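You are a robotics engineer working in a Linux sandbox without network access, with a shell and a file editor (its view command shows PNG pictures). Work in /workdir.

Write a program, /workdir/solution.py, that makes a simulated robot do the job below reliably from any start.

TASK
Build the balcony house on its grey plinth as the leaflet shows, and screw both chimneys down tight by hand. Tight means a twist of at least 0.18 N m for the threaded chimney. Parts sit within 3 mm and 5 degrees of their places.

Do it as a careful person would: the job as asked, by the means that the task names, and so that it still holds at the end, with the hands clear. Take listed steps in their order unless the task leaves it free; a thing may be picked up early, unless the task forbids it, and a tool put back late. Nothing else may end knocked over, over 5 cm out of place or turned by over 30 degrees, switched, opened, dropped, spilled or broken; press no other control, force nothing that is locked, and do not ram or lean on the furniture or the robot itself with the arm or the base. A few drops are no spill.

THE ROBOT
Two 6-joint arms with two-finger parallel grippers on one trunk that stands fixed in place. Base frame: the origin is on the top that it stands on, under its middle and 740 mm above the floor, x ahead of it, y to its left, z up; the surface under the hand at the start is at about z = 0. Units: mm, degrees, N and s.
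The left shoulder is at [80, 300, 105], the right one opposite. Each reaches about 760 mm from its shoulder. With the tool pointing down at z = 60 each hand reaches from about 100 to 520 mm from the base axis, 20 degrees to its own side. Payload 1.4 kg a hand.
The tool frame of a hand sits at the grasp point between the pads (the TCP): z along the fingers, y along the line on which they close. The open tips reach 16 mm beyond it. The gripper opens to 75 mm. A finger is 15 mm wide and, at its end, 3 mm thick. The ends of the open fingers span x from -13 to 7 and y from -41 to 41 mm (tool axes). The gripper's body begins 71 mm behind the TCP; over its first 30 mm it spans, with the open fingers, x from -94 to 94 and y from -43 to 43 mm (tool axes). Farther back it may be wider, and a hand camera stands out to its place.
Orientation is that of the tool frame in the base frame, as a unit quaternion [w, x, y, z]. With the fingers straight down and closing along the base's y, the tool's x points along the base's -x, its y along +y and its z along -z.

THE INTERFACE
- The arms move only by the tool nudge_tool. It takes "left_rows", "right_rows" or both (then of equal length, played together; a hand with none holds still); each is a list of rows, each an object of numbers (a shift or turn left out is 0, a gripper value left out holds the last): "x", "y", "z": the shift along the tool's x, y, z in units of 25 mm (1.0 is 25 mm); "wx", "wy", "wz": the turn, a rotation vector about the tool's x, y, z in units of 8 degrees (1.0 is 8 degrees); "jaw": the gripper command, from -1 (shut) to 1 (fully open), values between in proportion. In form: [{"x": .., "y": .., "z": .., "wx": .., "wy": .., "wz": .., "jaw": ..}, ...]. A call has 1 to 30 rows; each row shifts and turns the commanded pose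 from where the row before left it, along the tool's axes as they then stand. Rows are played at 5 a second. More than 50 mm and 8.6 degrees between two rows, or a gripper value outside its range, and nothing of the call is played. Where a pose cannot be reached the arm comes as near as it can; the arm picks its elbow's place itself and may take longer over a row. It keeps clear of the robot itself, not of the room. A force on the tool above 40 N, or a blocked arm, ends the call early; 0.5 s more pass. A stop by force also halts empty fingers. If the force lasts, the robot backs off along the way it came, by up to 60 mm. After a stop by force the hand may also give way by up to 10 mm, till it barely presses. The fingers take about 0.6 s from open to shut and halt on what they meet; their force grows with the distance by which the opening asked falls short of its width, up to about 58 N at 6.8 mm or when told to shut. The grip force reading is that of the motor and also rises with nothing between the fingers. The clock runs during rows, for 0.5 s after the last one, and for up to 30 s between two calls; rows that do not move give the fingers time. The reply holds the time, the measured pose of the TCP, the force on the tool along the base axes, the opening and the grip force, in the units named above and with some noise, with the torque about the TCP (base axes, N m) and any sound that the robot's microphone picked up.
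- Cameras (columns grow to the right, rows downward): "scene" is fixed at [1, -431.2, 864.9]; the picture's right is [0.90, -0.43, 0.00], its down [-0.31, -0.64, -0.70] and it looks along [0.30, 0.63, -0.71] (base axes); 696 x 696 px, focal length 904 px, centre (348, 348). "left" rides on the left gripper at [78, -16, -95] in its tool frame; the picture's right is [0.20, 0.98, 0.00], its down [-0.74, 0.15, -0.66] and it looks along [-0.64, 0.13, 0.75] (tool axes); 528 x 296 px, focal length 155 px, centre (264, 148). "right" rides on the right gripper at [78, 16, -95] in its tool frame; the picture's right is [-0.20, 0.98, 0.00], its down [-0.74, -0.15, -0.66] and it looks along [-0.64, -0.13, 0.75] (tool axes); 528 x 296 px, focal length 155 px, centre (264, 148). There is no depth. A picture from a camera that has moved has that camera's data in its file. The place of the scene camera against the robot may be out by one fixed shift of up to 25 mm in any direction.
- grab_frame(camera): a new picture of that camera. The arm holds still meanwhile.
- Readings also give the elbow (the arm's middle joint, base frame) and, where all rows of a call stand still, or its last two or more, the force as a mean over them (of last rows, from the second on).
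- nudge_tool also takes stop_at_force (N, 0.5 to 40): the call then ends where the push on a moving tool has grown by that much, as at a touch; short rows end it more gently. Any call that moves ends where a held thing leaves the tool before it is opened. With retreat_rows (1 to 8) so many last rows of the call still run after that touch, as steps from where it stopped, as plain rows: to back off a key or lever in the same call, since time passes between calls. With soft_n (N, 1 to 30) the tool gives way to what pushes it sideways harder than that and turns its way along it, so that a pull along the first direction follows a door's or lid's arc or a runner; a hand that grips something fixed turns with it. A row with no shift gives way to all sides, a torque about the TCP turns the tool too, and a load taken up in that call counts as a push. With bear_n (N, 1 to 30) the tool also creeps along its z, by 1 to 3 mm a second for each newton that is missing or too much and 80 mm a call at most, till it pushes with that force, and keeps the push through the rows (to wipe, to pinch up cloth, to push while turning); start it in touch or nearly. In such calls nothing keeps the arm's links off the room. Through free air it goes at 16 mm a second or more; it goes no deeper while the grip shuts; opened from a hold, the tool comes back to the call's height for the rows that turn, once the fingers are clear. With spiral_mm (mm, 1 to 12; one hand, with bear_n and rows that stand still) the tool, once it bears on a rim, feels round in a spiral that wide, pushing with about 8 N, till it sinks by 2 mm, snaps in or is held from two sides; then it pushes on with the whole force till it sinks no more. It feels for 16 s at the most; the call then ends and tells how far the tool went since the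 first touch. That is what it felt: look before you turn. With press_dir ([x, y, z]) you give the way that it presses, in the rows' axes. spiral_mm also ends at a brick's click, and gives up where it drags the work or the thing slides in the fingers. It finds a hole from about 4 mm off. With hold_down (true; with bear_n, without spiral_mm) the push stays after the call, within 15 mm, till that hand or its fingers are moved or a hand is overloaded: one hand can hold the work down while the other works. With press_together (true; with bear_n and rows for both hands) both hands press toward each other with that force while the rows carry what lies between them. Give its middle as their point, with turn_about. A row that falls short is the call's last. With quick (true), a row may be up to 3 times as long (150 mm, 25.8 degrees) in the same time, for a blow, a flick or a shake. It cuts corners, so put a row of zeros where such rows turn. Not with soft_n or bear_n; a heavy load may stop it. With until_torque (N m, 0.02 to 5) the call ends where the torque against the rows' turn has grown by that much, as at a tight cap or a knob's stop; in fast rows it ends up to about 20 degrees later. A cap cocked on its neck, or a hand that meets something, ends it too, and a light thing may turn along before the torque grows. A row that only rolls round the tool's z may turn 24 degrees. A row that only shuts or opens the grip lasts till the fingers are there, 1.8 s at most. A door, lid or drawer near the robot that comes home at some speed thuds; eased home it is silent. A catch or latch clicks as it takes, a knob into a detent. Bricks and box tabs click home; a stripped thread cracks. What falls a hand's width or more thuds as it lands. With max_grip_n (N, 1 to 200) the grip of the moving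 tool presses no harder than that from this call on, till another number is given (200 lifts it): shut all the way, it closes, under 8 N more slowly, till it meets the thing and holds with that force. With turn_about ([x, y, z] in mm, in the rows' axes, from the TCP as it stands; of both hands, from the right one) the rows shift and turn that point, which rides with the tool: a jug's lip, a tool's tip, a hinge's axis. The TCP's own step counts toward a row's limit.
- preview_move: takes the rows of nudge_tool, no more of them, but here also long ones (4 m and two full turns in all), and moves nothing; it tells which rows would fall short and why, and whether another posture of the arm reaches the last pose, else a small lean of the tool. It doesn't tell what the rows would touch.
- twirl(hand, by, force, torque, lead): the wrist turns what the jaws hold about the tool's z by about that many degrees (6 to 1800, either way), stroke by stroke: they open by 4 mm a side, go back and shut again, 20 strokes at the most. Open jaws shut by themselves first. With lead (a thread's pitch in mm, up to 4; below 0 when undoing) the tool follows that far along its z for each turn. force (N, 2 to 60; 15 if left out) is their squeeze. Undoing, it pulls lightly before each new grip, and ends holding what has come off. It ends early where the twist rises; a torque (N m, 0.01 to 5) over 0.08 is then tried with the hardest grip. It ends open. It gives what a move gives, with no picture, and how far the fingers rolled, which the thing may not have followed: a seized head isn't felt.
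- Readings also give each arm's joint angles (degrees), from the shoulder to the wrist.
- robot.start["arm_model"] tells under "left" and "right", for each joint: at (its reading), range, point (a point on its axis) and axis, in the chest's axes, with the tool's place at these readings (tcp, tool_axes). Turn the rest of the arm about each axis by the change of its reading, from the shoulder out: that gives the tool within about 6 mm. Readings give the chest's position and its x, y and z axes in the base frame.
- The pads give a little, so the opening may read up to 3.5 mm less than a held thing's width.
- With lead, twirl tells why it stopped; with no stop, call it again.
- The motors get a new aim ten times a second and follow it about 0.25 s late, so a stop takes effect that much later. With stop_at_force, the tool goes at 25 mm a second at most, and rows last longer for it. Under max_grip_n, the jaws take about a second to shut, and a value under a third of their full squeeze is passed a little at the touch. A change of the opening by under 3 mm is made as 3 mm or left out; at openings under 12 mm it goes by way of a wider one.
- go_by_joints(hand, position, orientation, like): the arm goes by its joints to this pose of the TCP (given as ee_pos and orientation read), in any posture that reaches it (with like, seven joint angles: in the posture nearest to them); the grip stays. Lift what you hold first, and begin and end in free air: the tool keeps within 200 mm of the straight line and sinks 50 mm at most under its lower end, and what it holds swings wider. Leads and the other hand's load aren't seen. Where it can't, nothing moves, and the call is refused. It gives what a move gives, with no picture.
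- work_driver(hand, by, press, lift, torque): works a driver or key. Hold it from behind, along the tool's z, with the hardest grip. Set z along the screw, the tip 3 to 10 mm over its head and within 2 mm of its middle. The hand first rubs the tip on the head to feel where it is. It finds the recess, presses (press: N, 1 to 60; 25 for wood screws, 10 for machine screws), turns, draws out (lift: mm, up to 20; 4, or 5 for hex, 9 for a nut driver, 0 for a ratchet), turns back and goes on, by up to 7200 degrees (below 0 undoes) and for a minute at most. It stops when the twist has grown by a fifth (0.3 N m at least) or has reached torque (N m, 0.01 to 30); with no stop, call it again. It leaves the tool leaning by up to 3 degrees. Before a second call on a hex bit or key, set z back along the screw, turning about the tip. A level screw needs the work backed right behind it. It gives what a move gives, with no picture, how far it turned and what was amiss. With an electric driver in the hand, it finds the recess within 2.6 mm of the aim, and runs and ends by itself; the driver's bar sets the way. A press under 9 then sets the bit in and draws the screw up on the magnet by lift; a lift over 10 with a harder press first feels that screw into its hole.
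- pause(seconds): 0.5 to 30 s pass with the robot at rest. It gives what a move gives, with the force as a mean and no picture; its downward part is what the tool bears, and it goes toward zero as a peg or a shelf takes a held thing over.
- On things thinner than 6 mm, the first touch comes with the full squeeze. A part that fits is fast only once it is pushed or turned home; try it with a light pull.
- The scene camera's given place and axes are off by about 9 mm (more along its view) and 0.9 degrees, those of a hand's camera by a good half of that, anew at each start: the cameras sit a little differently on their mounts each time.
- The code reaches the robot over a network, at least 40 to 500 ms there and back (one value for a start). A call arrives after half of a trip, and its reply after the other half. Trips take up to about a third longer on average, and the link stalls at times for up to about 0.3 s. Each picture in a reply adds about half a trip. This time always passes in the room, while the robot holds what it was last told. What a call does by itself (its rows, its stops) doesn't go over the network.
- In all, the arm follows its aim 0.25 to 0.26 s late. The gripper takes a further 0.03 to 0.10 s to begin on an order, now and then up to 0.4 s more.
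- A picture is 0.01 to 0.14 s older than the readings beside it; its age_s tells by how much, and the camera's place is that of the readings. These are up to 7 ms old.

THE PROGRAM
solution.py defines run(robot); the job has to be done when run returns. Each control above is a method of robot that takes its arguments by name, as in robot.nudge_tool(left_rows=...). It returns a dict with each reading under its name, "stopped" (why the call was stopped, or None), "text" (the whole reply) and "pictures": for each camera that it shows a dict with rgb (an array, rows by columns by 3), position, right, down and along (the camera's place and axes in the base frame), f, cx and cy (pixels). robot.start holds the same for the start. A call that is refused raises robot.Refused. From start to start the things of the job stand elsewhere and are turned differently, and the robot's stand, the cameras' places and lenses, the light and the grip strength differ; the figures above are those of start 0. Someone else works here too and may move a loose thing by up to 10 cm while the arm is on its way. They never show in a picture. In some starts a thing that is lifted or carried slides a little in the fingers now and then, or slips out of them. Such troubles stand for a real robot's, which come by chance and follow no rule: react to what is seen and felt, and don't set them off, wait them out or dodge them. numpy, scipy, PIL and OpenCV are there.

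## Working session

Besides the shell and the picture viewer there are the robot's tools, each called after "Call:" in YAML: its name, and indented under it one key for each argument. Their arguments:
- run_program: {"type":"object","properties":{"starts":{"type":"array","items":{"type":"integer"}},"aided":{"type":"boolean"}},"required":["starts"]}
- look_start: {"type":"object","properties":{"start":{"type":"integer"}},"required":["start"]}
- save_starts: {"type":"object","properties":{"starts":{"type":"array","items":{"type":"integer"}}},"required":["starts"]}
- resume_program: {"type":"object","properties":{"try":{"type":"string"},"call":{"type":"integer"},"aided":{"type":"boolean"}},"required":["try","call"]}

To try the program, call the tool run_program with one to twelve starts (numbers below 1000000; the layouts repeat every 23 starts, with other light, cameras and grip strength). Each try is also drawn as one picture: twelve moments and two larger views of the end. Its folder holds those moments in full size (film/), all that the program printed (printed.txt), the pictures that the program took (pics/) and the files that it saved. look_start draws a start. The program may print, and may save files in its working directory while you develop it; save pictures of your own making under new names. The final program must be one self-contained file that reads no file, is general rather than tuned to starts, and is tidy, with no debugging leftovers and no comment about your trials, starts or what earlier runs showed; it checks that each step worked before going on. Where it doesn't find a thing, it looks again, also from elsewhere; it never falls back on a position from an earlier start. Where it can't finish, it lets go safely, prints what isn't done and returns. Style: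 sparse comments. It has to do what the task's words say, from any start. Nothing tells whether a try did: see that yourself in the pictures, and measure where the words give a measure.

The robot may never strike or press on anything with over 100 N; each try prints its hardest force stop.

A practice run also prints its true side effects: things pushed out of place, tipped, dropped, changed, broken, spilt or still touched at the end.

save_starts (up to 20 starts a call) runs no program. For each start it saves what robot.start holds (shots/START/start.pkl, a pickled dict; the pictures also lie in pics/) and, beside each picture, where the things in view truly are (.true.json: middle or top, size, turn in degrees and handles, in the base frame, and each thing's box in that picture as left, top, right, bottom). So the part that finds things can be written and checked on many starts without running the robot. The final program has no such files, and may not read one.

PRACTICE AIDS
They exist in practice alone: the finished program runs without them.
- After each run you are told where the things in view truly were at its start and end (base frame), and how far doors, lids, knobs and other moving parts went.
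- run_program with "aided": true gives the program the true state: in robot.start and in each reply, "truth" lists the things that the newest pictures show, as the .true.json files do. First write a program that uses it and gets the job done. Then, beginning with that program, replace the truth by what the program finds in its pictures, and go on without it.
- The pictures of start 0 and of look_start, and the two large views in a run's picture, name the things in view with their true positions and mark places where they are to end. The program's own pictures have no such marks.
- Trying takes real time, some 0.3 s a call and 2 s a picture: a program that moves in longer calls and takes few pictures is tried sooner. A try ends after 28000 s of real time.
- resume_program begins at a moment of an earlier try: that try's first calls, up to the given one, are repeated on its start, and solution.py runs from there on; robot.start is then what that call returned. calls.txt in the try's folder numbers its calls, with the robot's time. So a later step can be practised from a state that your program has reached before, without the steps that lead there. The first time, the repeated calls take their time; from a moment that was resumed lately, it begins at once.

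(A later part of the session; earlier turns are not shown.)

```bash
cd /workdir; cat src/arm.py src/parts.py src/kin.py
```

```text
from find import *

# ---------------------------------------------------------------- the arms

# True less read: joint zeros, sag per N m, the camera's mount, the foot's place, joint 1's play.
ERROR_MEAN = np.r_[np.zeros(6), 0, 0.04, 0.05, 0.3, 0.85, 0, np.zeros(6), 0, 0, 0, 0, -1, 0, 0.15]
ERROR_SPREAD = np.r_[1, 1, 1, 2.5, 2.5, 2.5, 0.01, 0.03, 0.07, 0.12, 0.3, 0.01,
                     4, 4, 4, 0.6, 0.6, 0.6, 10, 4, 4, 0.4, 0.5, 0.1, 0.04]
FRICTION_BAND = np.array([0.2, 0.3, 0.3, 0.3, 0.25, 0.25])
FULLY_OPEN = 75.0


class Setback(Exception):
    """A step did not work out; the job goes on from what is seen next."""


class Arm:
    """One arm. Its poses are true ones, converted to and from readings by an error model."""

    def __init__(self, robot, hand):
        self.robot, self.hand, self.foot = robot, hand, foot(hand)
        self.error, self.node = ERROR_MEAN.copy(), Node(np.eye(4))
        self.expected, self.certainty = ERROR_MEAN.copy(), np.diag(ERROR_SPREAD ** -2)
        self.lead, self.swing, self.q, self.held = np.zeros(6), 0.0, None, None
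        self.note(robot.start)
        self.given_mount = inv(fk(hand, self.q)) @ camera_pose(robot.start["pictures"][hand])

    def model(self, q, swing=0.0, error=None):
        e = self.error if error is None else error
        q = q + e[:6] + e[6:12] * gravity_moments(self.hand, q)
        q[..., 0] -= e[24] * swing
        return self.stand(e) @ np.array(frames(self.hand, q))

    def stand(self, error):
        return shift(self.foot) @ untwist(error[18:24]) @ shift(-self.foot)

    def mount(self, error=None):
        return self.given_mount @ untwist((self.error if error is None else error)[12:18])

    def joints(self, T):
        q = ik(self.hand, inv(self.stand(self.error)) @ T) - self.error[:6]
        q[..., 0] += self.error[24] * self.swing
        return q - self.error[6:12] * gravity_moments(self.hand, q)

    @property
    def tool(self):
        return self.node.T

    def bodies(self):
        links = self.model(self.q)
        return [Node(links[k], shape=shape) for k, shape in LIMB_SHAPES.items()] + [
            Node(self.tool, shape=hand_shape(round(self.width), 2.5))]

    def note_pose(self, reading):
        q = ik(self.hand, reading)
        if self.q is not None:
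            self.lead = self.lead - (q - self.q)
            self.swing = float(np.clip(self.swing + (q[0] - self.q[0]) / 0.15, -1, 1))
        self.q = q
        self.node.T = self.model(q, self.swing)[-1]

    def note(self, reply):
        self.width = float(reply[self.hand + "_gripper_width"])
        self.squeeze = float(reply[self.hand + "_grip_force"])
        self.torque = np.array(reply[self.hand + "_wrist_torque"])
        reading = shift(reply[self.hand + "_ee_pos"])
        reading[:3, :3] = Rotation.from_quat(np.roll(reply[self.hand + "_orientation"], -1)).as_matrix()
        self.note_pose(reading)
        self.reply, self.force = reply, np.array(reply[self.hand + "_force"])  # DEV

    def send(self, rows, **options):
        """Plays rows; tells whether they were cut short."""
        for k in range(0, len(rows), 30):
            reply = self.robot.nudge_tool(**{self.hand + "_rows": rows[k:k + 30]}, **options)
            self.note(reply)
            record(self, len(rows))  # DEV
            if reply["stopped"] or "out of reach" in reply["text"]:
                self.lead = np.zeros(6)
                return True
        return False

    def play(self, path, opening=None, ease=False, **options):
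        """Runs through joint readings, aiming beyond them by what friction holds back.

        A lag beyond that is kept as the answer to a load, or with ease is given up."""
        path = np.r_[[self.q], path]
        lead = self.lead.clip(-FRICTION_BAND, FRICTION_BAND)
        aims = [fk(self.hand, self.q + (self.lead if ease else lead))]
        for before, q in zip(path, path[1:]):
            lead = lead + (np.sign(q - before) * FRICTION_BAND - lead) * np.minimum(abs(q - before) / 0.25, 1)
            aim = fk(self.hand, q + lead)
            distance, angle = apart(aims[-1], aim)
            aims += list(straight(aims[-1], aim, 45)[1:]) if distance > 48 or angle > 8.4 else [aim]
        steps = twist(inv(np.array(aims[:-1])) @ np.array(aims[1:])) / (25, 25, 25, 8, 8, 8)
        rows = [dict(zip(("x", "y", "z", "wx", "wy", "wz"), step)) for step in steps.tolist()]
        if opening is not None:
            rows[0]["jaw"] = self.jaw_value(opening)
        self.lead = lead + path[-1] - self.q
        self.wanted = path[-1]  # DEV
        return self.send(rows, **options)

    @staticmethod
    def jaw_value(opening):
        return float(np.clip(2 * opening / FULLY_OPEN - 1, -1, 1))

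    def jaws(self, opening, **options):
        self.send([{"jaw": self.jaw_value(opening)}], **options)

    def ease(self):
        self.play([self.q], ease=True)

    def line(self, T, step=20.0, **options):
        return self.play(self.joints(straight(self.tool, T, step)[1:]), **options)

    def settle(self, T, within=0.7, step=20.0):
        """Goes straight to a pose and works off what friction and load leave over."""
        for _ in range(3):
            if self.line(T, step):
                raise Setback(f"the {self.hand} hand was stopped")
            distance, angle = apart(self.tool, T)
            if distance < 1.0 + within and angle < 0.2 + within / 2:
                break
        for _ in range(5):
            miss = (T - self.tool)[:3, 3]
            if not within < norm(miss * (1, 1, 0.15)) < 8:
                break
            self.lead = self.lead + self.joints(shift(miss) @ self.tool) - self.joints(self.tool)
            self.send([dict(zip("xyz", (miss @ self.tool[:3, :3] / 25).tolist()))])
from solid import *

# ---------------------------------------------------------------- the kit and the robot's body

PEG_X = (-54, -18, 18, 54)


def storey(height, slots, half, frame, paint):
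    solids = [box(WHITE, -70, 70, -10.5, 23.3, 0, height)]
    walls = [-70] + [x + k * half for x in slots for k in BOTH] + [70]
    solids += [box(WHITE, a, b, -20, -10.5, 0, height) for a, b in zip(walls[::2], walls[1::2])]
    for x in slots:
        solids.append(box(paint, x - half, x + half, -20, -10.5, 0, 4.7))
        solids += [box(paint, x + k * frame, x + k * (frame + 8), -23.3, -20, 0, height - 0.8)
                   for k in BOTH]
    return solids + [hole(45 * k, 0.3, height, 4.2) for k in BOTH]


def panel(paint, half, pane, sill):
    return [box(paint, -half, half, -4, 4, 0, 62.8)] + [
        patch(DARK, 1.3 * k, pane * k, -4, sill, 57) for k in BOTH]


SOLIDS = {
    "plinth": [box(STONE, -84.7, 84.7, -59.7, 59.7, 0, 19.7)]
    + [drum(STEEL, 45 * k, 28, 19.7, 212, 2.9) for k in BOTH]
    + [box(BLUE, 68 * k - 4.2, 68 * k + 4.2, -36.2, -27.8, 19.7, 90) for k in BOTH],
    "ground storey": storey(70, [0], 18.5, 15, BLUE)
    + [patch(RED, 23 * k, 70 * k, -20, 0, 20) for k in BOTH]
    + [patch(BLUE, 34.3 * k, 55.7 * k, -20, 30, 55) for k in BOTH],
    "door": panel(GREEN, 18, 11.8, 40.2),
    "floor": [box(BROWN, -78, 78, -27.5, 47.5, 0, 6.8), box(BROWN, -78, 78, -47.5, -27.5, 0, 17.8)]
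    + [hole(45 * k, 22.5, 6.8, 4.6) for k in BOTH] + [hole(x, -37.5, 17.8, 4.8) for x in PEG_X],
    "upper storey": storey(72, [-30, 30], 14.5, 11, RED),
    "shutter": panel(YELLOW, 14, 8.9, 43),
    "baluster": [drum(BLUE, 0, 0, *d, sides=12) for d in (
        (0, 10, 3.8), (10, 13.5, 6.3), (13.5, 19, 4.4, 6.2), (19, 29.3, 6.2, 4.4),
        (29.3, 32, 6.3), (32, 39.4, 2.9))],
    "handrail": [box(RED, -70, 70, -8, 8, 0, 10.8)] + [hole(x, 0, 10.8, 4) for x in PEG_X],
    "roof": [beam(CLAY, -88, 88, [(-46, 0), (46, 0), (46, 5), (11, 21.5), (-11, 21.5), (-46, 5)]),
             box(CLAY, -88, 88, -11, 11, 20, 36)] + [hole(45 * k, 0, 36, 4) for k in BOTH],
    "chimney": [drum(WHITE, 0, 0, *d, sides=8) for d in (
        (0, 24, 10.1), (24, 26.8, 12.1), (26.8, 30, 12.1, 5.8))] + [hole(0, 0, 30, 5.4)],
    "door rack": [box(WOOD, -85, 85, -15, 15, 0, 17.8)],
    "peg rack": [box(WOOD, -85, 85, -14, 14, 0, 15)]
    + [hole(x, 0, 15, 5) for x in (-63, -21, 21, 63)],
    "leaflet": [beam(PAPER, -210, 210, [(-96.5, 0), (-94, 0), (39, 264), (37, 265)]),
                box(PAPER, -210, 210, -90, 96.5, 0, 1.5)],
}
SHAPES = {name: Shape(solids) for name, solids in SOLIDS.items()}

# Sections of a finger from its tip back: z, least x, inner and outer y.
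FINGER = np.array([(14.6, -4.4, 0, 2.75), (3.6, -16, 0.4, 4.8), (-11.8, -29.3, 0.95, 7.6),
                   (-51.2, -63.5, 3.4, 24.2), (-62, -100, 4.1, 26)])
FINGER_FACE = 5.8
# Capsules round the arm: frame, two ends, radius.
LIMBS = [(0, (0, 0, -85), (5, 0, -30), 45), (1, (0, -16, 0), (0, 16, 0), 40),
         (1, (0, 0, 40), (0, 0, 230), 35), (2, (0, -16, 0), (0, 16, 0), 40),
         (2, (-55, -16, 20), (-55, 16, 20), 36), (2, (-52, 0, 40), (0, 0, 250), 31),
         (3, (0, -12, 0), (0, 12, 0), 34), (3, (-70, 0, 72), (0, 0, 72), 34),
         (3, (-10, 0, 20), (-10, 0, 60), 34), (5, (0, 0, 0), (0, 0, 65), 30)]
MAST = [((-12, 0, 0), (-12, 0, 35), 66), ((-15, 0, 60), (-165, 0, 580), 36),
        ((-155, 0, 600), (-145, 0, 740), 60)]


@functools.lru_cache(8)
def hand_shape(width, rim):
    half = width / 2
    solids = [box(ROBOT, -102, 8 + rim, -max(43, half + 26 + rim), max(43, half + 26 + rim), -130, -64 + rim)]
    for k in BOTH:
        rings = [np.array([(x - rim, a - rim, z), (FINGER_FACE + rim, a - rim, z),
                           (FINGER_FACE + rim, b + rim, z), (x - rim, b + rim, z)]) + (0, half, rim)
                 for z, x, a, b in FINGER]
        solids += [(ROBOT, a * (1, k, 1), b * (1, k, 1), "sharp") for a, b in zip(rings, rings[1:])]
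    return Shape(solids)


LIMB_SHAPES = {k: Shape([limb(a, b, r + 3) for j, a, b, r in LIMBS if j == k]) for k in (0, 1, 2, 3, 5)}
LIMB_SHAPES[6] = Shape([box(ROBOT, -15, 100, -36, 36, -135, -104)])
MAST_BODY = Node(np.eye(4), shape=Shape([limb(*m) for m in MAST]))
import collections
import contextlib
import functools
import itertools
import math

import cv2
import numpy as np
from scipy.spatial.transform import Rotation

# ---------------------------------------------------------------- poses and arm kinematics

SIDE = {"left": 1.0, "right": -1.0}
BOTH = (-1, 1)
UP = np.array([0.0, 0.0, 1.0])
LOW = np.array([-148.0, -88.0, 2.0, -88.0, 2.0, -118.0])
HIGH = np.array([173.0, 118.0, 175.0, 88.0, 178.0, 118.0])
UPPER, FORE, FORE_BEND, WRIST = 264.0, 252.24, 13.76, 74.05
HAND = np.array([44.0, 0.0, 166.3])
RANDOM = np.random.default_rng(1)


def norm(v):
    return np.sqrt(np.square(v).sum(-1))


def unit(v):
    return np.asarray(v, float) / (norm(v)[..., None] + 1e-12)


def wrap(a, period=360.0):
    return (a + period / 2) % period - period / 2


def heading(v):
    return np.degrees(np.arctan2(v[..., 1], v[..., 0]))


def rot(v):
    return Rotation.from_rotvec(v, degrees=True).as_matrix()


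def rotvec(R):
    return Rotation.from_matrix(R).as_rotvec(degrees=True)


def turn(axis, degrees):
    a = np.radians(degrees)
    i, j = (axis + 1) % 3, (axis + 2) % 3
    T = np.zeros(np.shape(a) + (4, 4))
    T[..., axis, axis] = T[..., 3, 3] = 1
    T[..., i, i] = T[..., j, j] = np.cos(a)
    T[..., j, i], T[..., i, j] = np.sin(a), -np.sin(a)
    return T


rx, ry, rz = (functools.partial(turn, axis) for axis in range(3))


def shift(p):
    T = np.zeros(np.shape(p)[:-1] + (4, 4)) + np.eye(4)
    T[..., :3, 3] = p
    return T


def raised(T, height):
    return shift(np.multiply.outer(height, UP)) @ T


def inv(T):
    out = np.zeros_like(T)
    out[..., :3, :3] = np.swapaxes(T[..., :3, :3], -1, -2)
    out[..., :3, 3:] = -out[..., :3, :3] @ T[..., :3, 3:]
    out[..., 3, 3] = 1
    return out


def apply(T, P):
    return np.asarray(P, float) @ T[:3, :3].T + T[:3, 3]


def apply_all(T, P):
    return P @ np.swapaxes(T[..., :3, :3], -1, -2) + T[..., None, :3, 3]


def twist(T):
    return np.concatenate([T[..., :3, 3], rotvec(T[..., :3, :3])], -1)


def untwist(x):
    T = shift(x[..., :3])
    T[..., :3, :3] = rot(x[..., 3:])
    return T


def apart(A, B):
    """Distance and angle between poses."""
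    x = twist(inv(A) @ B)
    return norm(x[..., :3]), norm(x[..., 3:])


def straight(A, B, step):
    distance, angle = apart(A, B)
    share = np.linspace(0, 1, int(max(distance / step, angle / min(step, 7))) + 2)
    return A @ untwist(share[:, None] * twist(inv(A) @ B))


def foot(hand):
    return np.array([60.0, 300 * SIDE[hand], 0.0])


def frames(hand, q):
    """The frames behind the six joints, and the tool's."""
    s, q = SIDE[hand], np.moveaxis(q, -1, 0)
    A = shift(foot(hand) + 105 * UP) @ rz(-s * q[0])
    B = A @ shift((20, 0, 0)) @ ry(q[1])
    C = B @ shift(UPPER * UP) @ ry(q[2] - FORE_BEND)
    D = C @ shift(FORE * UP) @ ry(q[3] + FORE_BEND)
    E = D @ shift(WRIST * UP) @ rx(-s * (q[4] - 90))
    F = E @ rz(-s * q[5])
    return A, B, C, D, E, F, F @ shift(HAND)


def fk(hand, q):
    return frames(hand, q)[-1]


def ik(hand, T):
    """Joint angles for tool poses; where one is out of reach the elbow comes out straight."""
    s = SIDE[hand]
    w = T[..., :3, 3] - T[..., :3, :3] @ HAND - foot(hand) - 105 * UP
    R = rz(-heading(w)) @ T
    pitch = np.arctan2(R[..., 0, 2], R[..., 2, 2]) % (2 * np.pi)
    swing = -np.degrees(np.arcsin(R[..., 1, 2].clip(-1, 1)))
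    roll = heading((rx(-swing) @ ry(-np.degrees(pitch)) @ R)[..., 0])
    r = norm(w[..., :2]) - 20 - WRIST * np.sin(pitch)
    z = w[..., 2] - WRIST * np.cos(pitch)
    bend = np.arccos(((r * r + z * z - UPPER ** 2 - FORE ** 2) / (2 * UPPER * FORE)).clip(-1, 1))
    q1 = np.degrees(np.arctan2(r, z) - np.arctan2(FORE * np.sin(bend), UPPER + FORE * np.cos(bend)))
    q2 = np.degrees(bend) + FORE_BEND
    return np.stack([-s * heading(w), q1, q2, np.degrees(pitch) - q1 - q2, 90 - s * swing, -s * roll], -1)


def gravity_moments(hand, q):
    """The moments of the arm's weight about its joints, in N m."""
    _, B, C, D, E, F, _ = frames(hand, q)
    b, c, d, e = (X[..., :3, 3] for X in (B, C, D, E))
    f = e + 70 * F[..., :3, 2]
    masses = [(1.5, (b + c) / 2), (1.0, (c + d) / 2), (0.85, (d + 3 * e) / 4), (0.7, f)]
    moments = np.zeros(np.shape(q))
    for k, pivot in enumerate((b, c, d, e)):
        axis = B[..., :3, 1] if k < 3 else -SIDE[hand] * D[..., :3, 0]
        lever = sum(m * (p - pivot) for m, p in masses[k:]) * 0.00981
        moments[..., k + 1] = lever[..., 0] * axis[..., 1] - lever[..., 1] * axis[..., 0]
    return moments
```

```bash
cd /workdir; cat src/see.py src/solid.py; cat dev.py
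```

```text
from parts import *

# ---------------------------------------------------------------- pictures and model fitting

OPPONENT = np.array([[1 / 3, 1 / 3, 1 / 3], [1.0, -1.0, 0.0], [-0.45, -0.45, 0.9]], np.float32)
# Log colours against the table's: lightness and its spread, hue, saturation, its change with
# lightness, its spread, and the spread across the hue.
TONES = {NOTHING: (-0.1, 0.25, -55, 0.0, 0.0, 0.016, 0.02),
         WHITE: (0.3, 0.36, -56, 0.055, -0.08, 0.022, 0.02),
         STONE: (-0.2, 0.28, -53, 0.16, -0.06, 0.034, 0.02),
         BLUE: (-1.0, 0.55, 113, 0.42, -0.08, 0.17, 0.06),
         RED: (-0.8, 0.55, -29, 0.89, -0.22, 0.22, 0.045),
         BROWN: (-0.85, 0.3, -44, 0.6, -0.3, 0.1, 0.035),
         CLAY: (-0.4, 0.33, -40, 0.72, -0.22, 0.085, 0.03),
         GREEN: (-0.57, 0.5, -139, 0.27, -0.14, 0.085, 0.08),
         YELLOW: (-0.15, 0.45, -72, 0.55, -0.31, 0.11, 0.04),
         WOOD: (-0.27, 0.38, -57, 0.5, -0.12, 0.075, 0.028)}
SHADED = 0.3


def camera_pose(picture):
    u, _, v = np.linalg.svd(np.array([picture["right"], picture["down"], picture["along"]]).T)
    T = shift(picture["position"])
    T[:3, :3] = u @ v
    return T


def lookup(image, uv, how=cv2.INTER_LINEAR):
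    flat = (uv.reshape(-1, 2) - 0.5).clip(-9, 9999)
    grid = np.zeros((len(flat) // 128 * 128 + 128, 2), np.float32)
    grid[:len(flat)] = flat
    out = cv2.remap(image, grid.reshape(-1, 128, 2), None, how, borderMode=cv2.BORDER_REPLICATE)
    return out.reshape(len(grid), -1)[:len(flat)].reshape(uv.shape[:-1] + image.shape[2:])


def lattice(*ranges):
    return np.stack(np.meshgrid(*ranges, indexing="ij"), -1).astype(float)


def log_colour(rgb):
    return np.log(rgb + np.float32(8)) @ OPPONENT.T


class View:
    def __init__(self, picture, node, robot_bodies=(), grey=None):
        self.rgb, self.f = np.asarray(picture["rgb"]), picture["f"]
        self.centre = np.array([picture["cx"], picture["cy"]])
        self.size = np.array(self.rgb.shape[1::-1])
        self.node, self.robot_bodies, self.grey = node, list(robot_bodies), grey

    @property
    def eye(self):
        return self.node.world[:3, 3]

    @property
    @functools.lru_cache(3)
    def image(self):
        return cv2.GaussianBlur(cv2.transform(self.rgb.astype(np.float32), OPPONENT), (0, 0), 0.55)

    @property
    @functools.lru_cache(2)
    def grain(self):
        """The edges' strength and direction, the angle doubled."""
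        gx, gy = (cv2.Sobel(self.image, -1, *d, scale=1 / 8) for d in ((1, 0), (0, 1)))
        xx, yy, xy = (cv2.transform(a, np.ones((1, 3))) for a in (gx * gx, gy * gy, gx * gy))
        k = 1 / (xx + yy + (0.06 * (self.image[..., 0] + 30)) ** 2)
        return cv2.merge([(xx - yy) * k, 2 * xy * k])

    @property
    @functools.lru_cache(2)
    def paint_maps(self):
        return np.concatenate([(255 * self.paints(rows)).astype(np.uint8) for rows in
                               np.array_split(cv2.GaussianBlur(self.rgb, (0, 0), 0.7), 12)], 1)

    def paints(self, rgb):
        """How likely each paint is for these colours."""
        light, a, b = np.moveaxis(log_colour(rgb) - np.float32(self.grey), -1, 0).copy()
        odds = np.zeros((ROBOT + 1,) + light.shape, np.float32)
        for paint, (l0, dl, hue, s0, slope, ds, dh) in TONES.items():
            c, s = math.cos(math.radians(hue)), math.sin(math.radians(hue))
            miss = (((light - l0) / dl) ** 2 + ((c * a + s * b - s0 - slope * (light - l0)) / ds) ** 2
                    + ((c * b - s * a) / dh) ** 2)
            odds[paint] = (dl * ds * dh) ** -0.7 / np.square(np.square(1 + miss / 5))
        odds /= odds.sum(0) + 0.5
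        odds[PAPER], odds[DARK] = odds[WHITE], light < -0.5
        return odds

    def table_colours(self):
        uv = lattice(*(np.arange(3, n, 7) for n in self.size)).reshape(-1, 2)
        rays = self.rays(uv)
        p = self.eye - rays * self.eye[2] / np.minimum(rays[:, 2:], -1e-3)
        top = (abs(p[:, :2] - (290, 0)) < (240, 600)).all(1)
        return log_colour(lookup(self.rgb, uv[top][cast(self.eye, rays[top], self.robot_bodies)[3] < 0]))

    def project(self, P):
        c = apply(inv(self.node.world), P)
        return c[..., :2] / np.maximum(c[..., 2:], 1e-3) * self.f + self.centre

    def rays(self, uv):
        d = np.concatenate([(uv - self.centre) / self.f, np.ones(uv.shape[:-1] + (1,))], -1)
        return unit(d) @ self.node.world[:3, :3].T

    def within(self, uv, rim=3):
        return ((uv > rim) & (uv < self.size - rim)).all(-1)


def commonest_grey(colours):
    colours = colours[(norm(colours[:, 1:]) < 0.22) & (colours[:, 0] > 3.8)]
    some = colours[::len(colours) // 400 + 1] / (0.3, 0.02, 0.02)
    crowd = norm(some[:, None] - some) < 1
    return some[crowd[crowd.sum(1).argmax()]].mean(0) * (0.3, 0.02, 0.02)


class Outline:
    """Points on the edges of a body that one view can see."""

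    def __init__(self, view, body, others=(), gap=2.5):
        self.view, self.body = view, body
        shape, W = body.shape, body.world
        eye = apply(inv(W), view.eye)
        front1, front2 = (((eye - shape.a) * n).sum(1) > 0 for n in (shape.n1, shape.n2))
        edge = np.nonzero(np.where(shape.round, front1 != front2, front1 | front2))[0]
        a, b = shape.a[edge] - eye, shape.b[edge] - eye
        la, lb, length = norm(a), norm(b), norm(unit(a) - unit(b)) * view.f / gap
        count = np.ceil(length + 1e-6).astype(int)
        i = np.repeat(np.arange(len(edge)), count)
        s = (np.arange(len(i)) - (np.cumsum(count) - count)[i] + 0.5) / count[i]
        s = s * la[i] / (s * la[i] + (1 - s) * lb[i])
        self.points, self.along = shape.a[edge[i]] + (b - a)[i] * s[:, None], unit(b - a)[i]
        self.weight = (length / count)[i] * np.where(apply(W, self.points)[:, 2] < 1, SHADED, 1)
        self.inward = np.zeros(len(i))
        uv, n = self.pixels()
        shown = view.within(uv) & (length[i] > 0.08)
        self.keep(shown)
        rays = view.rays(uv[shown] + n[shown] * np.array([0, -0.2, 0.2, -1.9, 1.9])[:, None, None])
        bodies = list(dict.fromkeys([body, *others, *view.robot_bodies])) if shown.any() else []
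        depth, paint, normal, which = cast(view.eye, rays.reshape(-1, 3), bodies)
        depth, paint, which = (x.reshape(5, len(self.points)) for x in (depth, paint, which))
        normal = normal.reshape(rays.shape)

        def differ(j, k, limit):
            bent = ((normal[j] * normal[k]).sum(1) < limit) & (paint[j] != NOTHING)
            return (paint[j] != paint[k]) | bent

        reach = norm(self.points - eye)
        self.weight *= np.where(paint[1] != paint[2], 1.0, 0.5)
        self.weight *= np.where(differ(1, 3, -0.2) | differ(2, 4, -0.2), 0.3, 1.0)
        sharp = ~shape.round[edge[i][shown]]
        self.weight *= np.where((differ(1, 3, 0.5) | differ(2, 4, 0.5)) & sharp, 0.5, 1.0)
        main = (which == 0) & (paint == shape.paint[0])
        self.inward = 1.0 * main[2] - main[1]
        hidden = ((paint == ROBOT) & (which > 0) & (depth < reach + 3)).any(0)
        self.keep((depth[0] > reach - 0.2) & differ(1, 2, 0.85) & ~hidden)
        self.anchor = self.pixels()[0]

    def keep(self, mask):
        for name in ("points", "along", "weight", "inward"):
            setattr(self, name, getattr(self, name)[mask])

    def pixels(self):
        uv, ahead = self.view.project(apply(self.body.world, [self.points, self.points + 0.05 * self.along]))
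        return uv, unit(ahead - uv)[:, ::-1] * (-1, 1)

    def match(self, reach):
        """Finds the picture's edge across each point, within about reach pixels."""
        uv, n = self.pixels()
        s = np.arange(-math.ceil(2 * reach) - 3, math.ceil(2 * reach) + 4) * 0.5
        line = uv[:, None] + n[:, None] * s[:, None]
        side = 1.1 * (n[:, ::-1] * (1, -1))[:, None]
        taps = lookup(self.view.image, np.array([line - side, line, line + side]), cv2.INTER_CUBIC)
        mean = taps.mean(0)
        slope, skew = norm(mean[:, 2:] - mean[:, :-2]), norm(taps[2] - taps[0])[:, 2:-2] / 2.2
        left, mid, right = slope[:, :-2], slope[:, 1:-1], slope[:, 2:]
        force = (mid - skew - 1.0).clip(0) / (mean[:, 2:-2, 0].clip(0) + 30)
        force = force / (force + 0.045) * ((mid >= left) & (mid > right))
        best = (force * np.exp(-(s[2:-2] / reach) ** 2 * 0.7)).argmax(1)
        left, mid, right, self.force = (x[np.arange(len(uv)), best] for x in (left, mid, right, force))
        offset = s[2:-2][best] + (0.25 * (right - left) / (2 * mid - left - right + 1e-6)).clip(-0.3, 0.3)
        self.normal, self.target = n, uv + n * offset[:, None]

    def residual(self):
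        P, C = apply(self.body.world, self.points), self.view.node.world
        c = (P - C[:3, 3]) @ C[:3, :3]
        z = np.maximum(c[:, 2:], 1.0)
        x = c[:, :2] / z
        miss = ((x * self.view.f + self.view.centre - self.target) * self.normal).sum(1)
        pull = np.c_[self.normal, -(self.normal * x).sum(1)] * self.view.f / z @ C[:3, :3].T
        return miss, P, pull

    def support(self):
        miss = self.residual()[0]
        return (self.weight * (self.force / 0.45).clip(0, 1) * np.exp(-(miss / 0.8) ** 2)).sum()


def normal_equations(outlines, nodes, scale):
    H = np.diag(np.concatenate([node.spread for node in nodes]) ** -2.0)
    g = H @ twist(np.array([inv(node.prior) @ node.T for node in nodes])).ravel()
    for o in outlines:
        carriers = o.body.chain()
        moving = [k for k, node in enumerate(nodes) if (node in carriers) != (node in o.view.node.chain())]
        if not moving:
            continue
        miss, P, pull = o.residual()
        w = o.weight * o.force / (1 + (miss / scale) ** 2) ** 2 / (0.45 * scale + 0.2) ** 2
        J = []
        for k in moving:
            W = nodes[k].world
            along = pull @ W[:3, :3] * (1 if nodes[k] in carriers else -1)
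            J += [along, np.radians(np.cross((P - W[:3, 3]) @ W[:3, :3], along))]
        J, columns = np.hstack(J), (6 * np.array(moving)[:, None] + np.arange(6)).ravel()
        H[np.ix_(columns, columns)] += J.T @ (J * w[:, None])
        g[columns] += J.T @ (w * miss)
    return H, g


def align(views, bodies, nodes, others=(), reaches=(3.0, 2.0, 1.2), solve=np.linalg.solve):
    """Moves the nodes till the bodies' edges lie on those of the pictures."""
    others = [*bodies, *others]
    outlines = [Outline(v, b, others) for v in views for b in bodies]
    for reach in reaches:
        outlines = [o if abs(o.pixels()[0] - o.anchor).max() < 1.5 else Outline(o.view, o.body, others)
                    for o in outlines if len(o.points)]
        outlines = [o for o in outlines if len(o.points)]
        for o in outlines:
            o.match(reach)
        for scale in (1.1 * reach, 0.6 * reach):
            steps = untwist(-solve(*normal_equations(outlines, nodes, scale)).reshape(-1, 6))
            for node, step in zip(nodes, steps):
                node.T = node.T @ step
    return outlines


def agreement(outlines, body=None, view=None):
    """The share of the expected edges that is seen, and their amount."""
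    mine = [o for o in outlines if body in (None, o.body) and view in (None, o.view)]
    total = sum(o.weight.sum() for o in mine)
    return sum(o.support() for o in mine) / (total + 1.0), total


def colour_agreement(views, body, others):
    """The share of a body that shows its own paint, small patches counting for more."""
    seen, expected = np.zeros((2, ROBOT + 1))
    for view in views:
        uv = view.project(apply(body.world, body.shape.corners)).clip(0, view.size)
        low, high = uv.min(0), uv.max(0)
        uv = lattice(*np.linspace(low, high, 20).T).reshape(-1, 2)
        _, paint, _, which = cast(view.eye, view.rays(uv), [body, *others, *view.robot_bodies])
        uv, paint = uv[which == 0], paint[which == 0]
        area = np.prod(high - low) ** 0.75
        np.add.at(expected, paint, area)
        odds = view.paints(lookup(view.rgb, uv))[paint, np.arange(len(uv))]
        np.add.at(seen, paint, area * np.minimum(2 * odds, 1))
    weight = np.sqrt(expected)
    weight[STEEL] = 0
    return (seen / (expected + 1e-9)) @ weight / (weight.sum() + 1e-9)


class Matcher:
    """Scores many poses at once against a picture's edges and the borders of one paint."""

    def __init__(self, view, paint=None):
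        self.view, self.field, self.blurred = view, view.grain, {}
        if paint is not None:
            area = view.paint_maps[paint].astype(np.float32) / 255
            slopes = [cv2.Sobel(area, -1, *d, scale=0.4) for d in ((1, 0), (0, 1))]
            self.field = cv2.merge([view.grain, *slopes])

    def search(self, bodies, node, spread, others=(), blurs=(3.5, 2.4, 1.6, 1.0), count=2000):
        view = self.view
        outlines = [Outline(view, b, [*bodies, *others], gap=4) for b in bodies]
        P, n, w, inward = (np.concatenate(x) for x in zip(*[
            (apply(o.body.world, o.points), o.pixels()[1], o.weight, o.inward) for o in outlines]))
        if len(P) < 4:
            return 0.0
        some = np.argsort(-w * RANDOM.uniform(0.3, 1, len(w)))[:80 + 12 * len(bodies)]
        wanted = np.c_[n[:, 0] ** 2 - n[:, 1] ** 2, 2 * n.prod(1), n * inward[:, None]] * w[:, None]
        wanted = np.float32(wanted[some, :self.field.shape[2]] / (w[some].sum() + 1.5)).ravel()
        local = np.float32(np.c_[apply(inv(node.world), P[some]), np.ones(len(some))].T)
        lens = np.c_[np.eye(3, 2) * view.f, np.r_[view.centre - 0.5, 1], np.zeros(3)]
        lens = lens @ inv(view.node.world) @ node.world
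        x, spread = np.zeros((1, 6)), np.array(spread, float)
        for level, blur in enumerate(blurs):
            if blur not in self.blurred:
                self.blurred[blur] = cv2.GaussianBlur(self.field, (0, 0), blur)
            tries = count // 3 if level else count
            x = np.r_[x, x[np.arange(tries) % len(x)] + RANDOM.normal(size=(tries, 6)) * spread]
            c = (np.float32(lens @ untwist(x)).reshape(-1, 4) @ local).reshape(len(x), 3, -1)
            z = np.maximum(c[:, 2], 1)
            found = cv2.remap(self.blurred[blur], c[:, 0] / z, c[:, 1] / z, cv2.INTER_LINEAR)
            score = found.reshape(len(x), -1) @ wanted
            x, spread = x[np.argsort(-score)[:max(3, count // 80 >> level)]], spread * (0.5 if level else 0.3)
        node.T = node.T @ (inv(untwist(x[0])) if node in view.node.chain() else untwist(x[0]))
        return score.max()
from kin import *

# ---------------------------------------------------------------- solids

(NOTHING, WHITE, STONE, STEEL, BLUE, RED, BROWN, CLAY, GREEN, YELLOW, WOOD, DARK, PAPER,
 ROBOT) = range(14)


def box(paint, x0, x1, y0, y1, z0, z1):
    ring = np.array([[x0, y0, z0], [x1, y0, z0], [x1, y1, z0], [x0, y1, z0]], float)
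    return paint, ring, ring + (0, 0, z1 - z0), "sharp"


def drum(paint, x, y, z0, z1, r0, r1=None, sides=16):
    a = (np.arange(sides) + 0.5) * 2 * np.pi / sides
    swell = 1 / math.cos(math.pi / sides) if sides <= 8 else 1.007
    ring = np.c_[np.cos(a), np.sin(a), 0 * a] * swell
    top = ring * (r1 or r0) + (x, y, z1)
    return paint, ring * r0 + (x, y, z0), top, "sharp" if sides <= 8 else "round"


def hole(x, y, z, r, paint=DARK):
    return drum(paint, x, y, z - 0.1, z + 0.02, r)[:3] + ("flat",)


def patch(paint, x0, x1, y, z0, z1):
    ring = np.array([[x0, y, z0], [x1, y, z0], [x1, y, z1], [x0, y, z1]], float)
    out = np.array([0, np.sign(y), 0])
    return paint, ring - 0.1 * out, ring + 0.02 * out, "flat"


def beam(paint, x0, x1, section):
    ring = np.array([[x0, y, z] for y, z in section], float)
    return paint, ring, ring + (x1 - x0, 0, 0), "sharp"


def limb(a, b, r):
    a, b = np.array(a, float), np.array(b, float)
    axes = np.linalg.svd([b - a])[2]
    ring = drum(ROBOT, 0, 0, 0, 0, r, sides=8)[1][:, :2] @ axes[1:]
    cap = unit(b - a) * 0.8 * r
    return ROBOT, ring + a - cap, ring + b + cap, "sharp"


class Shape:
    """A union of convex solids, each spanned by two rings of corners."""

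    def __init__(self, solids):
        self.paint = np.array([s[0] for s in solids])
        self.planes = np.zeros((len(solids), max(len(s[1]) for s in solids) + 2, 4))
        self.planes[..., 3] = 1
        self.corners = np.concatenate([np.r_[s[1], s[2]] for s in solids])
        self.low = np.array([np.r_[s[1], s[2]].min(0) for s in solids])
        self.high = np.array([np.r_[s[1], s[2]].max(0) for s in solids])
        self.middle = (self.low.min(0) + self.high.max(0)) / 2
        self.radius = norm(self.corners - self.middle).max()
        edges = []
        for k, (_, A, B, style) in enumerate(solids):
            n, centre = len(A), (A.mean(0) + B.mean(0)) / 2
            A2, B2 = np.roll(A, -1, 0), np.roll(B, -1, 0)
            normal = np.r_[np.cross(B2 - A, B - A2),
                           [np.cross(A, A2).sum(0), np.cross(B, B2).sum(0)]]
            on = np.r_[(A + A2 + B + B2) / 4, [A.mean(0), B.mean(0)]]
            normal = unit(normal * np.sign((normal * (on - centre)).sum(1))[:, None])
            self.planes[k, :n + 2] = np.c_[normal, (normal * on).sum(1)]
            for i in range(n):
                edges.append((B[i], B2[i], normal[i], normal[n + 1], False))
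                if style != "flat":
                    edges.append((A[i], A2[i], normal[i], normal[n], False))
                    edges.append((A[i], B[i], normal[i], normal[(i - 1) % n], style == "round"))
        self.a, self.b, self.n1, self.n2, self.round = (np.array(c) for c in zip(*edges))

    def cast(self, origin, rays):
        """Every hit, the nearest last: the ray's number, depth, paint and normal."""
        step = 1 / np.where(abs(rays) < 1e-9, 1e-9, rays).T[..., None]
        t0, t1 = ((corner - origin).T[:, None] * step for corner in (self.low, self.high))
        ray, solid = np.nonzero(np.maximum(t0, t1).min(0) > np.minimum(t0, t1).max(0).clip(0))
        planes = self.planes[solid, :, :3]
        rate = (planes @ rays[ray, :, None])[..., 0]
        rate[abs(rate) < 1e-9] = 1e-9
        t = (self.planes[..., 3] - self.planes[..., :3] @ origin)[solid] / rate
        enter = np.where(rate < 0, t, -np.inf)
        face, depth = enter.argmax(1), enter.max(1)
        hit = np.nonzero((depth < np.where(rate > 0, t, np.inf).min(1)) & (depth > 0))[0]
        hit = hit[np.argsort(-depth[hit])]
        return ray[hit], depth[hit], self.paint[solid[hit]], planes[hit, face[hit]]


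class Node:
    """A pose under a parent, with the spread (mm, degrees) allowed round its prior."""

    def __init__(self, T, parent=None, spread=(1,) * 6, shape=None):
        self.parent, self.shape = parent, shape
        self.put(T, spread)

    def put(self, T, spread):
        self.T, self.prior, self.spread = T, T, np.array(spread, float)

    @property
    def world(self):
        return self.T if self.parent is None else self.parent.world @ self.T

    @property
    def middle(self):
        return apply(self.world, self.shape.middle)

    def chain(self):
        return [self] + (self.parent.chain() if self.parent else [])


def cast(origin, rays, bodies):
    depth, paint = np.full(len(rays), 1e5), np.zeros(len(rays), int)
    normal, which = np.zeros((len(rays), 3)), np.full(len(rays), -1)
    for k, body in enumerate(bodies):
        W = body.world
        to = apply(W, body.shape.middle) - origin
        clear = to @ to - body.shape.radius ** 2
        near = np.nonzero(rays @ to > (math.sqrt(clear) if clear > 0 else -np.inf))[0]
        if len(near):
            i, d, p, n = body.shape.cast((origin - W[:3, 3]) @ W[:3, :3], rays[near] @ W[:3, :3])
            first = d < depth[near[i]]
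            i = near[i][first]
            depth[i], paint[i], normal[i], which[i] = d[first], p[first], n[first] @ W[:3, :3].T, k
    return depth, paint, normal, which
import pickle, time, json, sys, io, traceback
cv2.setNumThreads(1)
np.set_printoptions(precision=2, suppress=True, linewidth=220, legacy='1.25')
sys.path.insert(0, '/workdir')
from vw import overlay, mont
NAME={'house plinth':'plinth','ground storey':'ground storey','upper storey':'upper storey','balcony floor':'floor','tiled roof':'roof','handrail':'handrail','baluster':'baluster','threaded chimney':'chimney','house door':'door','balcony shutter':'shutter'}
class Proxy:
    def __init__(s, robot): s.r = robot; s.n = 0; s.start = robot.start; s.Refused = robot.Refused; s.clock = 0; s.truth = None
    def __getattr__(s, name):
        def call(**k):
            if os.path.exists('/workdir/STOP') or os.path.exists('STOP'): raise RuntimeError('stop file')
            out = getattr(s.r, name)(**k); s.n += 1; s.clock = out.get('clock', s.clock); s.truth = out.get('truth', s.truth)
            if out.get('stopped'): log('STOPPED', out['stopped'])
            for line in out.get('text', '').splitlines():
                if not line.startswith(('clock', 'left_', 'right_', 'chest', 'stopped', 'stops so far')) and 'joints allow' not in line and name != 'grab_frame': log('HEARD', line[:200])
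            return out
        return call
PROXY = None
def log(*a, level=1):
    a = [round(float(x), 2) if isinstance(x, (float, np.floating)) else np.array(x, float) if isinstance(x, tuple) else x for x in a]
    with open('log.txt', 'a') as f: print(f'[{PROXY.n} {PROXY.clock:.0f}s cpu{time.process_time():.0f}]' if level == 1 else '    ', *a, file=f)
def snap(tag, views, outlines=()):
    mont([overlay(v, outlines, size=(520, 400)) for v in views], 3, f's_{PROXY.n:04d}_{tag.replace(" ", "")}.jpg')
class Saver(pickle.Pickler):
    def persistent_id(s, o):
        if isinstance(o, Proxy): return 'PROXY'
        if isinstance(o, type) and globals().get(o.__name__) is o: return o.__name__
        if isinstance(o, Shape):
            for k, v in SHAPES.items():
                if v is o: return 'shape:' + k
class Loader(pickle.Unpickler):
    def persistent_load(s, k): return SHAPES[k[6:]] if k.startswith('shape:') else globals()[k]
def save(o, name):
    with open(name, 'wb') as f: Saver(f).dump(o)
def checkpoint(job):
    job.dev_shots = None; save(job, f'ck_{PROXY.n}.pkl')
def versus_truth(job):
    out = []
    for p in job.parts:
        c = [t for t in PROXY.truth or [] if NAME.get(t['name']) == p.name]
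        if c:
            t = min(c, key=lambda t: norm(p.middle - t['centre'])); d = p.middle - t['centre']
            out.append(f"{p.name[:3]} {d[0]:.0f},{d[1]:.0f},{d[2]:.0f}" + (f"/{wrap(heading(p.world[:, 0]) - t['yaw'], 360 / SYMMETRY.get(p.name, 1)):.0f}" if p.name != 'baluster' else ''))
    log('vs truth', ' | '.join(out))
def relative_truth(job, part, step):
    tr = PROXY.truth or []
    pl = [t for t in tr if t['name'] == 'house plinth']; c = [t for t in tr if NAME.get(t['name']) == part.name]
    if pl and c:
        t = min(c, key=lambda t: norm(part.middle - t['centre'])); P = shift(np.subtract(pl[0]['centre'], (0, 0, 106))) @ rz(pl[0]['yaw'])
        seat = apply(inv(job.plinth.world) @ job.seat(step), part.shape.middle)
        log('   TRUE rel', apply(inv(P), t['centre']) - seat, wrap(t['yaw'] - pl[0]['yaw']), 'tilt', t.get('tilt'), 'est', apply(inv(job.plinth.world), part.middle) - seat, rotvec((inv(job.plinth.world) @ part.world)[:3, :3]) if part.name not in SYMMETRY else '', 'plinth', pl[0]['centre'], pl[0]['yaw'])
MOVES = []
def record(arm, n): MOVES.append((PROXY.n, arm.hand, n, getattr(arm, 'wanted', arm.q), arm.q, arm.lead, arm.force, arm.held.name if arm.held else None))
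def keep_views(job, views):
    if len([f for f in os.listdir('.') if f.startswith('views_')]) < 8: save((job, views, PROXY.truth), f'views_{PROXY.n}.pkl')
def final_truth(job):
    seen = {}
    for p in ((0, -30, 110), (0, -30, 50), (0, 28, 200)):
        job.tour(job.builder(), [apply(job.plinth.world, p)], 330)
        for t in PROXY.truth or []: seen[t['name'], tuple(t['centre'])] = t
    job.scene()
    for t in PROXY.truth or []: seen[t['name'], tuple(t['centre'])] = t
    pl = [t for t in seen.values() if t['name'] == 'house plinth'][0]
    P = shift(np.subtract(pl['centre'], (0, 0, 106))) @ rz(pl['yaw'])
    log('FINAL', ' | '.join(f"{NAME[t['name']][:3]} {np.round(apply(inv(P), t['centre']), 1)} {wrap(t['yaw'] - pl['yaw']):.0f} t{t.get('tilt')}" for t in seen.values() if t['name'] in NAME))
def run(robot):
    global PROXY
    PROXY = Proxy(robot)
    try:
        if robot.start.get('clock', 1) > 0:
            f = open('/workdir/resume.txt').read().split(); PROXY.n = int(f[1])
            job = Loader(open(f'/workdir/runs/{f[0]}/ck_{f[1]}.pkl', 'rb')).load()
        else:
            job = Job(PROXY)
        job.build()
        if PROXY.truth and not job.undone(): final_truth(job)
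        job.finish()
    except Exception: log(traceback.format_exc())
    pickle.dump(MOVES, open('moves.pkl', 'wb'))
```

```bash
cd /workdir; cat slips.py; python slips.py 015 | cut -c1-260; cat off.py; cat dry.py; cat ed.py
```

```text
import re,sys,glob,pickle,numpy as np
sys.path.insert(0,'/workdir/src')
from kin import fk
for d in sorted(glob.glob(f'runs/{sys.argv[1]}_start*'),key=lambda d:int(d.split('start')[1])):
    L=open(d+'/log.txt').read().splitlines(); out=[]; held=0; t0=None; n=0; last=None
    try: M={m[0]:m for m in pickle.load(open(d+'/moves.pkl','rb'))}
    except Exception: M={}
    for l in L:
        m=re.match(r'\[(\d+) (\d+)s cpu\d+\] (.*)',l)
        if not m: continue
        c,t,x=int(m[1]),int(m[2]),m[3]
        if x.startswith('LEG'): name=x.split()[1]
        if x.startswith('shut'): t0=t; n+=1; last=None
        if 'left the tool' in x: out.append(f"DROP {name}#{n} t={t} +{t-t0}s z={fk(M[c][1],M[c][4])[2,3]:.0f}" if c in M else f"DROP {name}")
        if x.startswith('hold'):
            v=np.array(re.search(r'\[([^\]]*)\]',x)[1].split(),float)
            if last is not None and (abs(v-last)>[2,2,2,3,3,3]).any(): out.append(f"slide {name}#{n} +{t-t0}s {np.round((v-last)[[0,2,4]],1)}")
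            last=v
    print(d[5:],n,'grips:',' | '.join(out))
015_start1 7 grips: DROP upper#7 t=797 +12s z=169
015_start2 18 grips: 
015_start3 8 grips: DROP ground#3 t=199 +6s z=529 | DROP ground#8 t=732 +7s z=351
015_start5 15 grips: DROP ground#3 t=195 +3s z=235 | slide ground#4 +11s [-0.2  0.6 -3.4] | slide baluster#12 +8s [ 13.3   2.  -35.2] | slide baluster#12 +12s [-13.8   6.8  -2.2]
015_start7 6 grips: DROP floor#4 t=244 +1s z=82
015_start8 6 grips: DROP upper#5 t=334 +2s z=143 | DROP upper#6 t=1644 +6s z=227
015_start11 18 grips: 
015_start16 12 grips: DROP ground#2 t=188 +4s z=277 | slide ground#4 +9s [-2.  17.6  1.7] | DROP floor#7 t=570 +6s z=113 | slide upper#9 +9s [-2.1  2.5  3.6] | DROP shutter#12 t=782 +2s z=142
015_start18 16 grips: slide baluster#8 +8s [ 0.8  0.7 -5.8]
015_start19 19 grips: 
015_start21 17 grips: slide upper#6 +11s [-0.1  0.4 -0.7]
015_start22 17 grips: 
"""offline access to saved state: exec the dev build"""
import os,sys; os.environ['OPENBLAS_NUM_THREADS']='1'
import re
_src=''
for _m in 'kin solid parts see find arm plan watch job'.split():
    if os.path.exists(f'/workdir/src/{_m}.py'): exec(compile(re.sub(r'^from \w+ import \*$','',open(f'/workdir/src/{_m}.py').read(),flags=re.M),f'/workdir/src/{_m}.py','exec'))
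exec(open('/workdir/dev.py').read())
def log(*a,level=1): print(*a)
def load(f): return Loader(open(f,'rb')).load()
def drawn(v,parts):
    im=v.rgb.copy(); rb=v.robot_bodies
    for b in list(parts)+rb:
        v.robot_bodies=rb if b in parts else []
        for uv in Outline(v,b,parts).pixels()[0].astype(int): im[uv[1],uv[0]]=(0,255,0) if b in parts else (255,0,255)
    v.robot_bodies=rb; return im
import os; os.environ['OPENBLAS_NUM_THREADS']='1'
import sys,pickle,json,time; sys.path.insert(0,'/workdir/src')
from plan import *
from lay import things
from data6 import NAME
np.set_printoptions(precision=1,suppress=True,linewidth=200)
class Fake:
    def __init__(s,st): s.start=pickle.load(open(f'/workdir/shots/{st}/start.pkl','rb'))
def populate(R,st):
    for t in things(st):
        n=NAME.get(t['name'])
        if not n: continue
        T=shift([*t['centre'][:2],0])@rz(t['yaw'])@rests(n,False)[0]
        if n=='baluster' and t['centre'][2]<12: T=shift([*t['centre'][:2],0])@rz(t['yaw'])@rests(n,True)[0]@shift([0,0,-20])
        R.parts.append(Part(n,T))
        if n=='door':
            R.parts+= [Part('door rack',shift([*t['centre'][:2],0])@rz(-90)),Part('peg rack',shift([t['centre'][0]-71,t['centre'][1],0])@rz(-90))]

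def draw(R,label=''):
    k=0.3; im=np.zeros((int(800*k),int(1650*k),3),np.uint8)+30
    px=lambda p:(int((800-p[1])*k*8),int((720-p[0])*k*8))
    for s in (300,-300): cv2.circle(im,px((60,s)),int(40*k*8),(70,70,70),1,16,3)
    for p in R.parts:
        P=np.array([px(q) for q in apply(p.world,p.shape.corners)]); cv2.polylines(im,[cv2.convexHull(P)],True,(255,255,255) if p.name!='plinth' else (255,255,0),1,16,3)
    return im
def go(R,arm,q,op=None):
    t=time.time(); p=R.route(arm,q,op); arm.q=q; arm.node.T=arm.model(q)[-1]; R.rows+=len(p); R.tt=max(R.tt,time.time()-t)
def move(R,leg,rise):
    a=leg.arm; o=R.arms[a is R.arms[0]]; p=leg.part
    if abs(o.q-R.rest_joints(o)).max()>5: go(R,o,R.rest_joints(o))
    go(R,a,a.joints(raised(p.world@leg.take,TABLE_RISE)),opening_for(leg.width))
    a.held=p; p.parent=a.node; p.T=inv(leg.grasp); a.width=leg.width
    go(R,a,a.joints(raised(leg.place@leg.twin@leg.grasp,rise if leg.final else TABLE_RISE)))
    a.held=None; p.parent=None; p.T=leg.place; a.width=opening_for(leg.width)
    lean=np.degrees(np.arccos(-(leg.place@leg.grasp)[2,2]))
    return f"{p.name[:3].upper() if leg.final else p.name[:3]}{a.hand[0]}{lean:.0f}{'F'*int(leg.width<9)}{'T%d'%R.dbg[2] if R.dbg[2] else ''}"+(f"[{R.dbg[0]}]" if R.dbg[0]>3 else '')
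if __name__=='__main__':
  ims=[]
  for st in eval(sys.argv[1]):
    R=Room(Fake(st)); populate(R,st); R.unknown_height=CLUTTER_HEIGHT; R.rows=0; R.tt=0; t=time.time(); out=[]
    pl=R.named('plinth')[0]; R.parts.append(Part('leaflet',shift([max([630]+[apply(p.world,p.shape.corners)[:,0].max()+105 for p in R.parts if abs(p.middle[1]-pl.middle[1])<230]),pl.middle[1],0])@rz(-90)))
    P=np.concatenate([apply(p.world,p.shape.corners) for p in R.loose()]); R.strip=np.array([[40,P[:,1].min()],[455,P[:,1].max()]])
    for a in R.arms: a.q=R.rest_joints(a)
    try:
        if not R.handy(pl,6):
            d=R.plan_drag(pl); R.reserved=[h for T in d.path for h in hulls('plinth',T)[:1]]+[capsule(np.eye(4),d.path[-1][:3,3],d.arm.foot,45)]
            while True:
                b=[p for p in R.loose() if p.name not in('door','shutter') and sweep_gaps(d.path[None,1:],p)[0]<8]
                if not b: break
                out.append(move(R,R.next_leg(b[0]),0))
            out.append(f"DRAG{apart(d.path[0],d.path[-1])[0]:.0f}/{apart(d.path[0],d.path[-1])[1]:.0f}"); pl.T=d.path[-1]; R.reserved=R.reserved[-2:]
        ims.append(draw(R))
        for s in STEPS:
            if not any(p.name==s.name for p in R.loose()): continue
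            goal=R.named(s.host)[0].world@shift(s.seat); p=min([p for p in R.loose() if p.name==s.name],key=lambda p:norm(p.middle-goal[:3,3]))
            for k in range(8):
                leg=R.next_leg(p,raised(goal,s.release),s.entry-s.release+18); out.append(move(R,leg,s.entry-s.release+18))
                if leg.final: p.parent=pl; p.T=inv(pl.world)@goal; break
    except Setback as e: out.append('!!!! '+str(e))
    print(st,f'{time.time()-t:.0f}s rows {R.rows} rt {R.tt:.1f} n{len(out)}',' '.join(out),flush=True)
  from vw import mont
  mont(ims,3,f'v/{sys.argv[2]}.png')
def sub(f,a,b,c=1):
    f=f if '/' in f or f.endswith('.py') else f'/workdir/src/{f}.py'
    s=open(f).read(); assert s.count(a)>=1,(f,a); open(f,'w').write(s.replace(a,b,c))
def swap(f,start,end,new):
    f=f if '/' in f or f.endswith('.py') else f'/workdir/src/{f}.py'
    s=open(f).read(); i=s.index(start); j=s.index(end,i+len(start)) if end else len(s); open(f,'w').write(s[:i]+new+s[j:])
```

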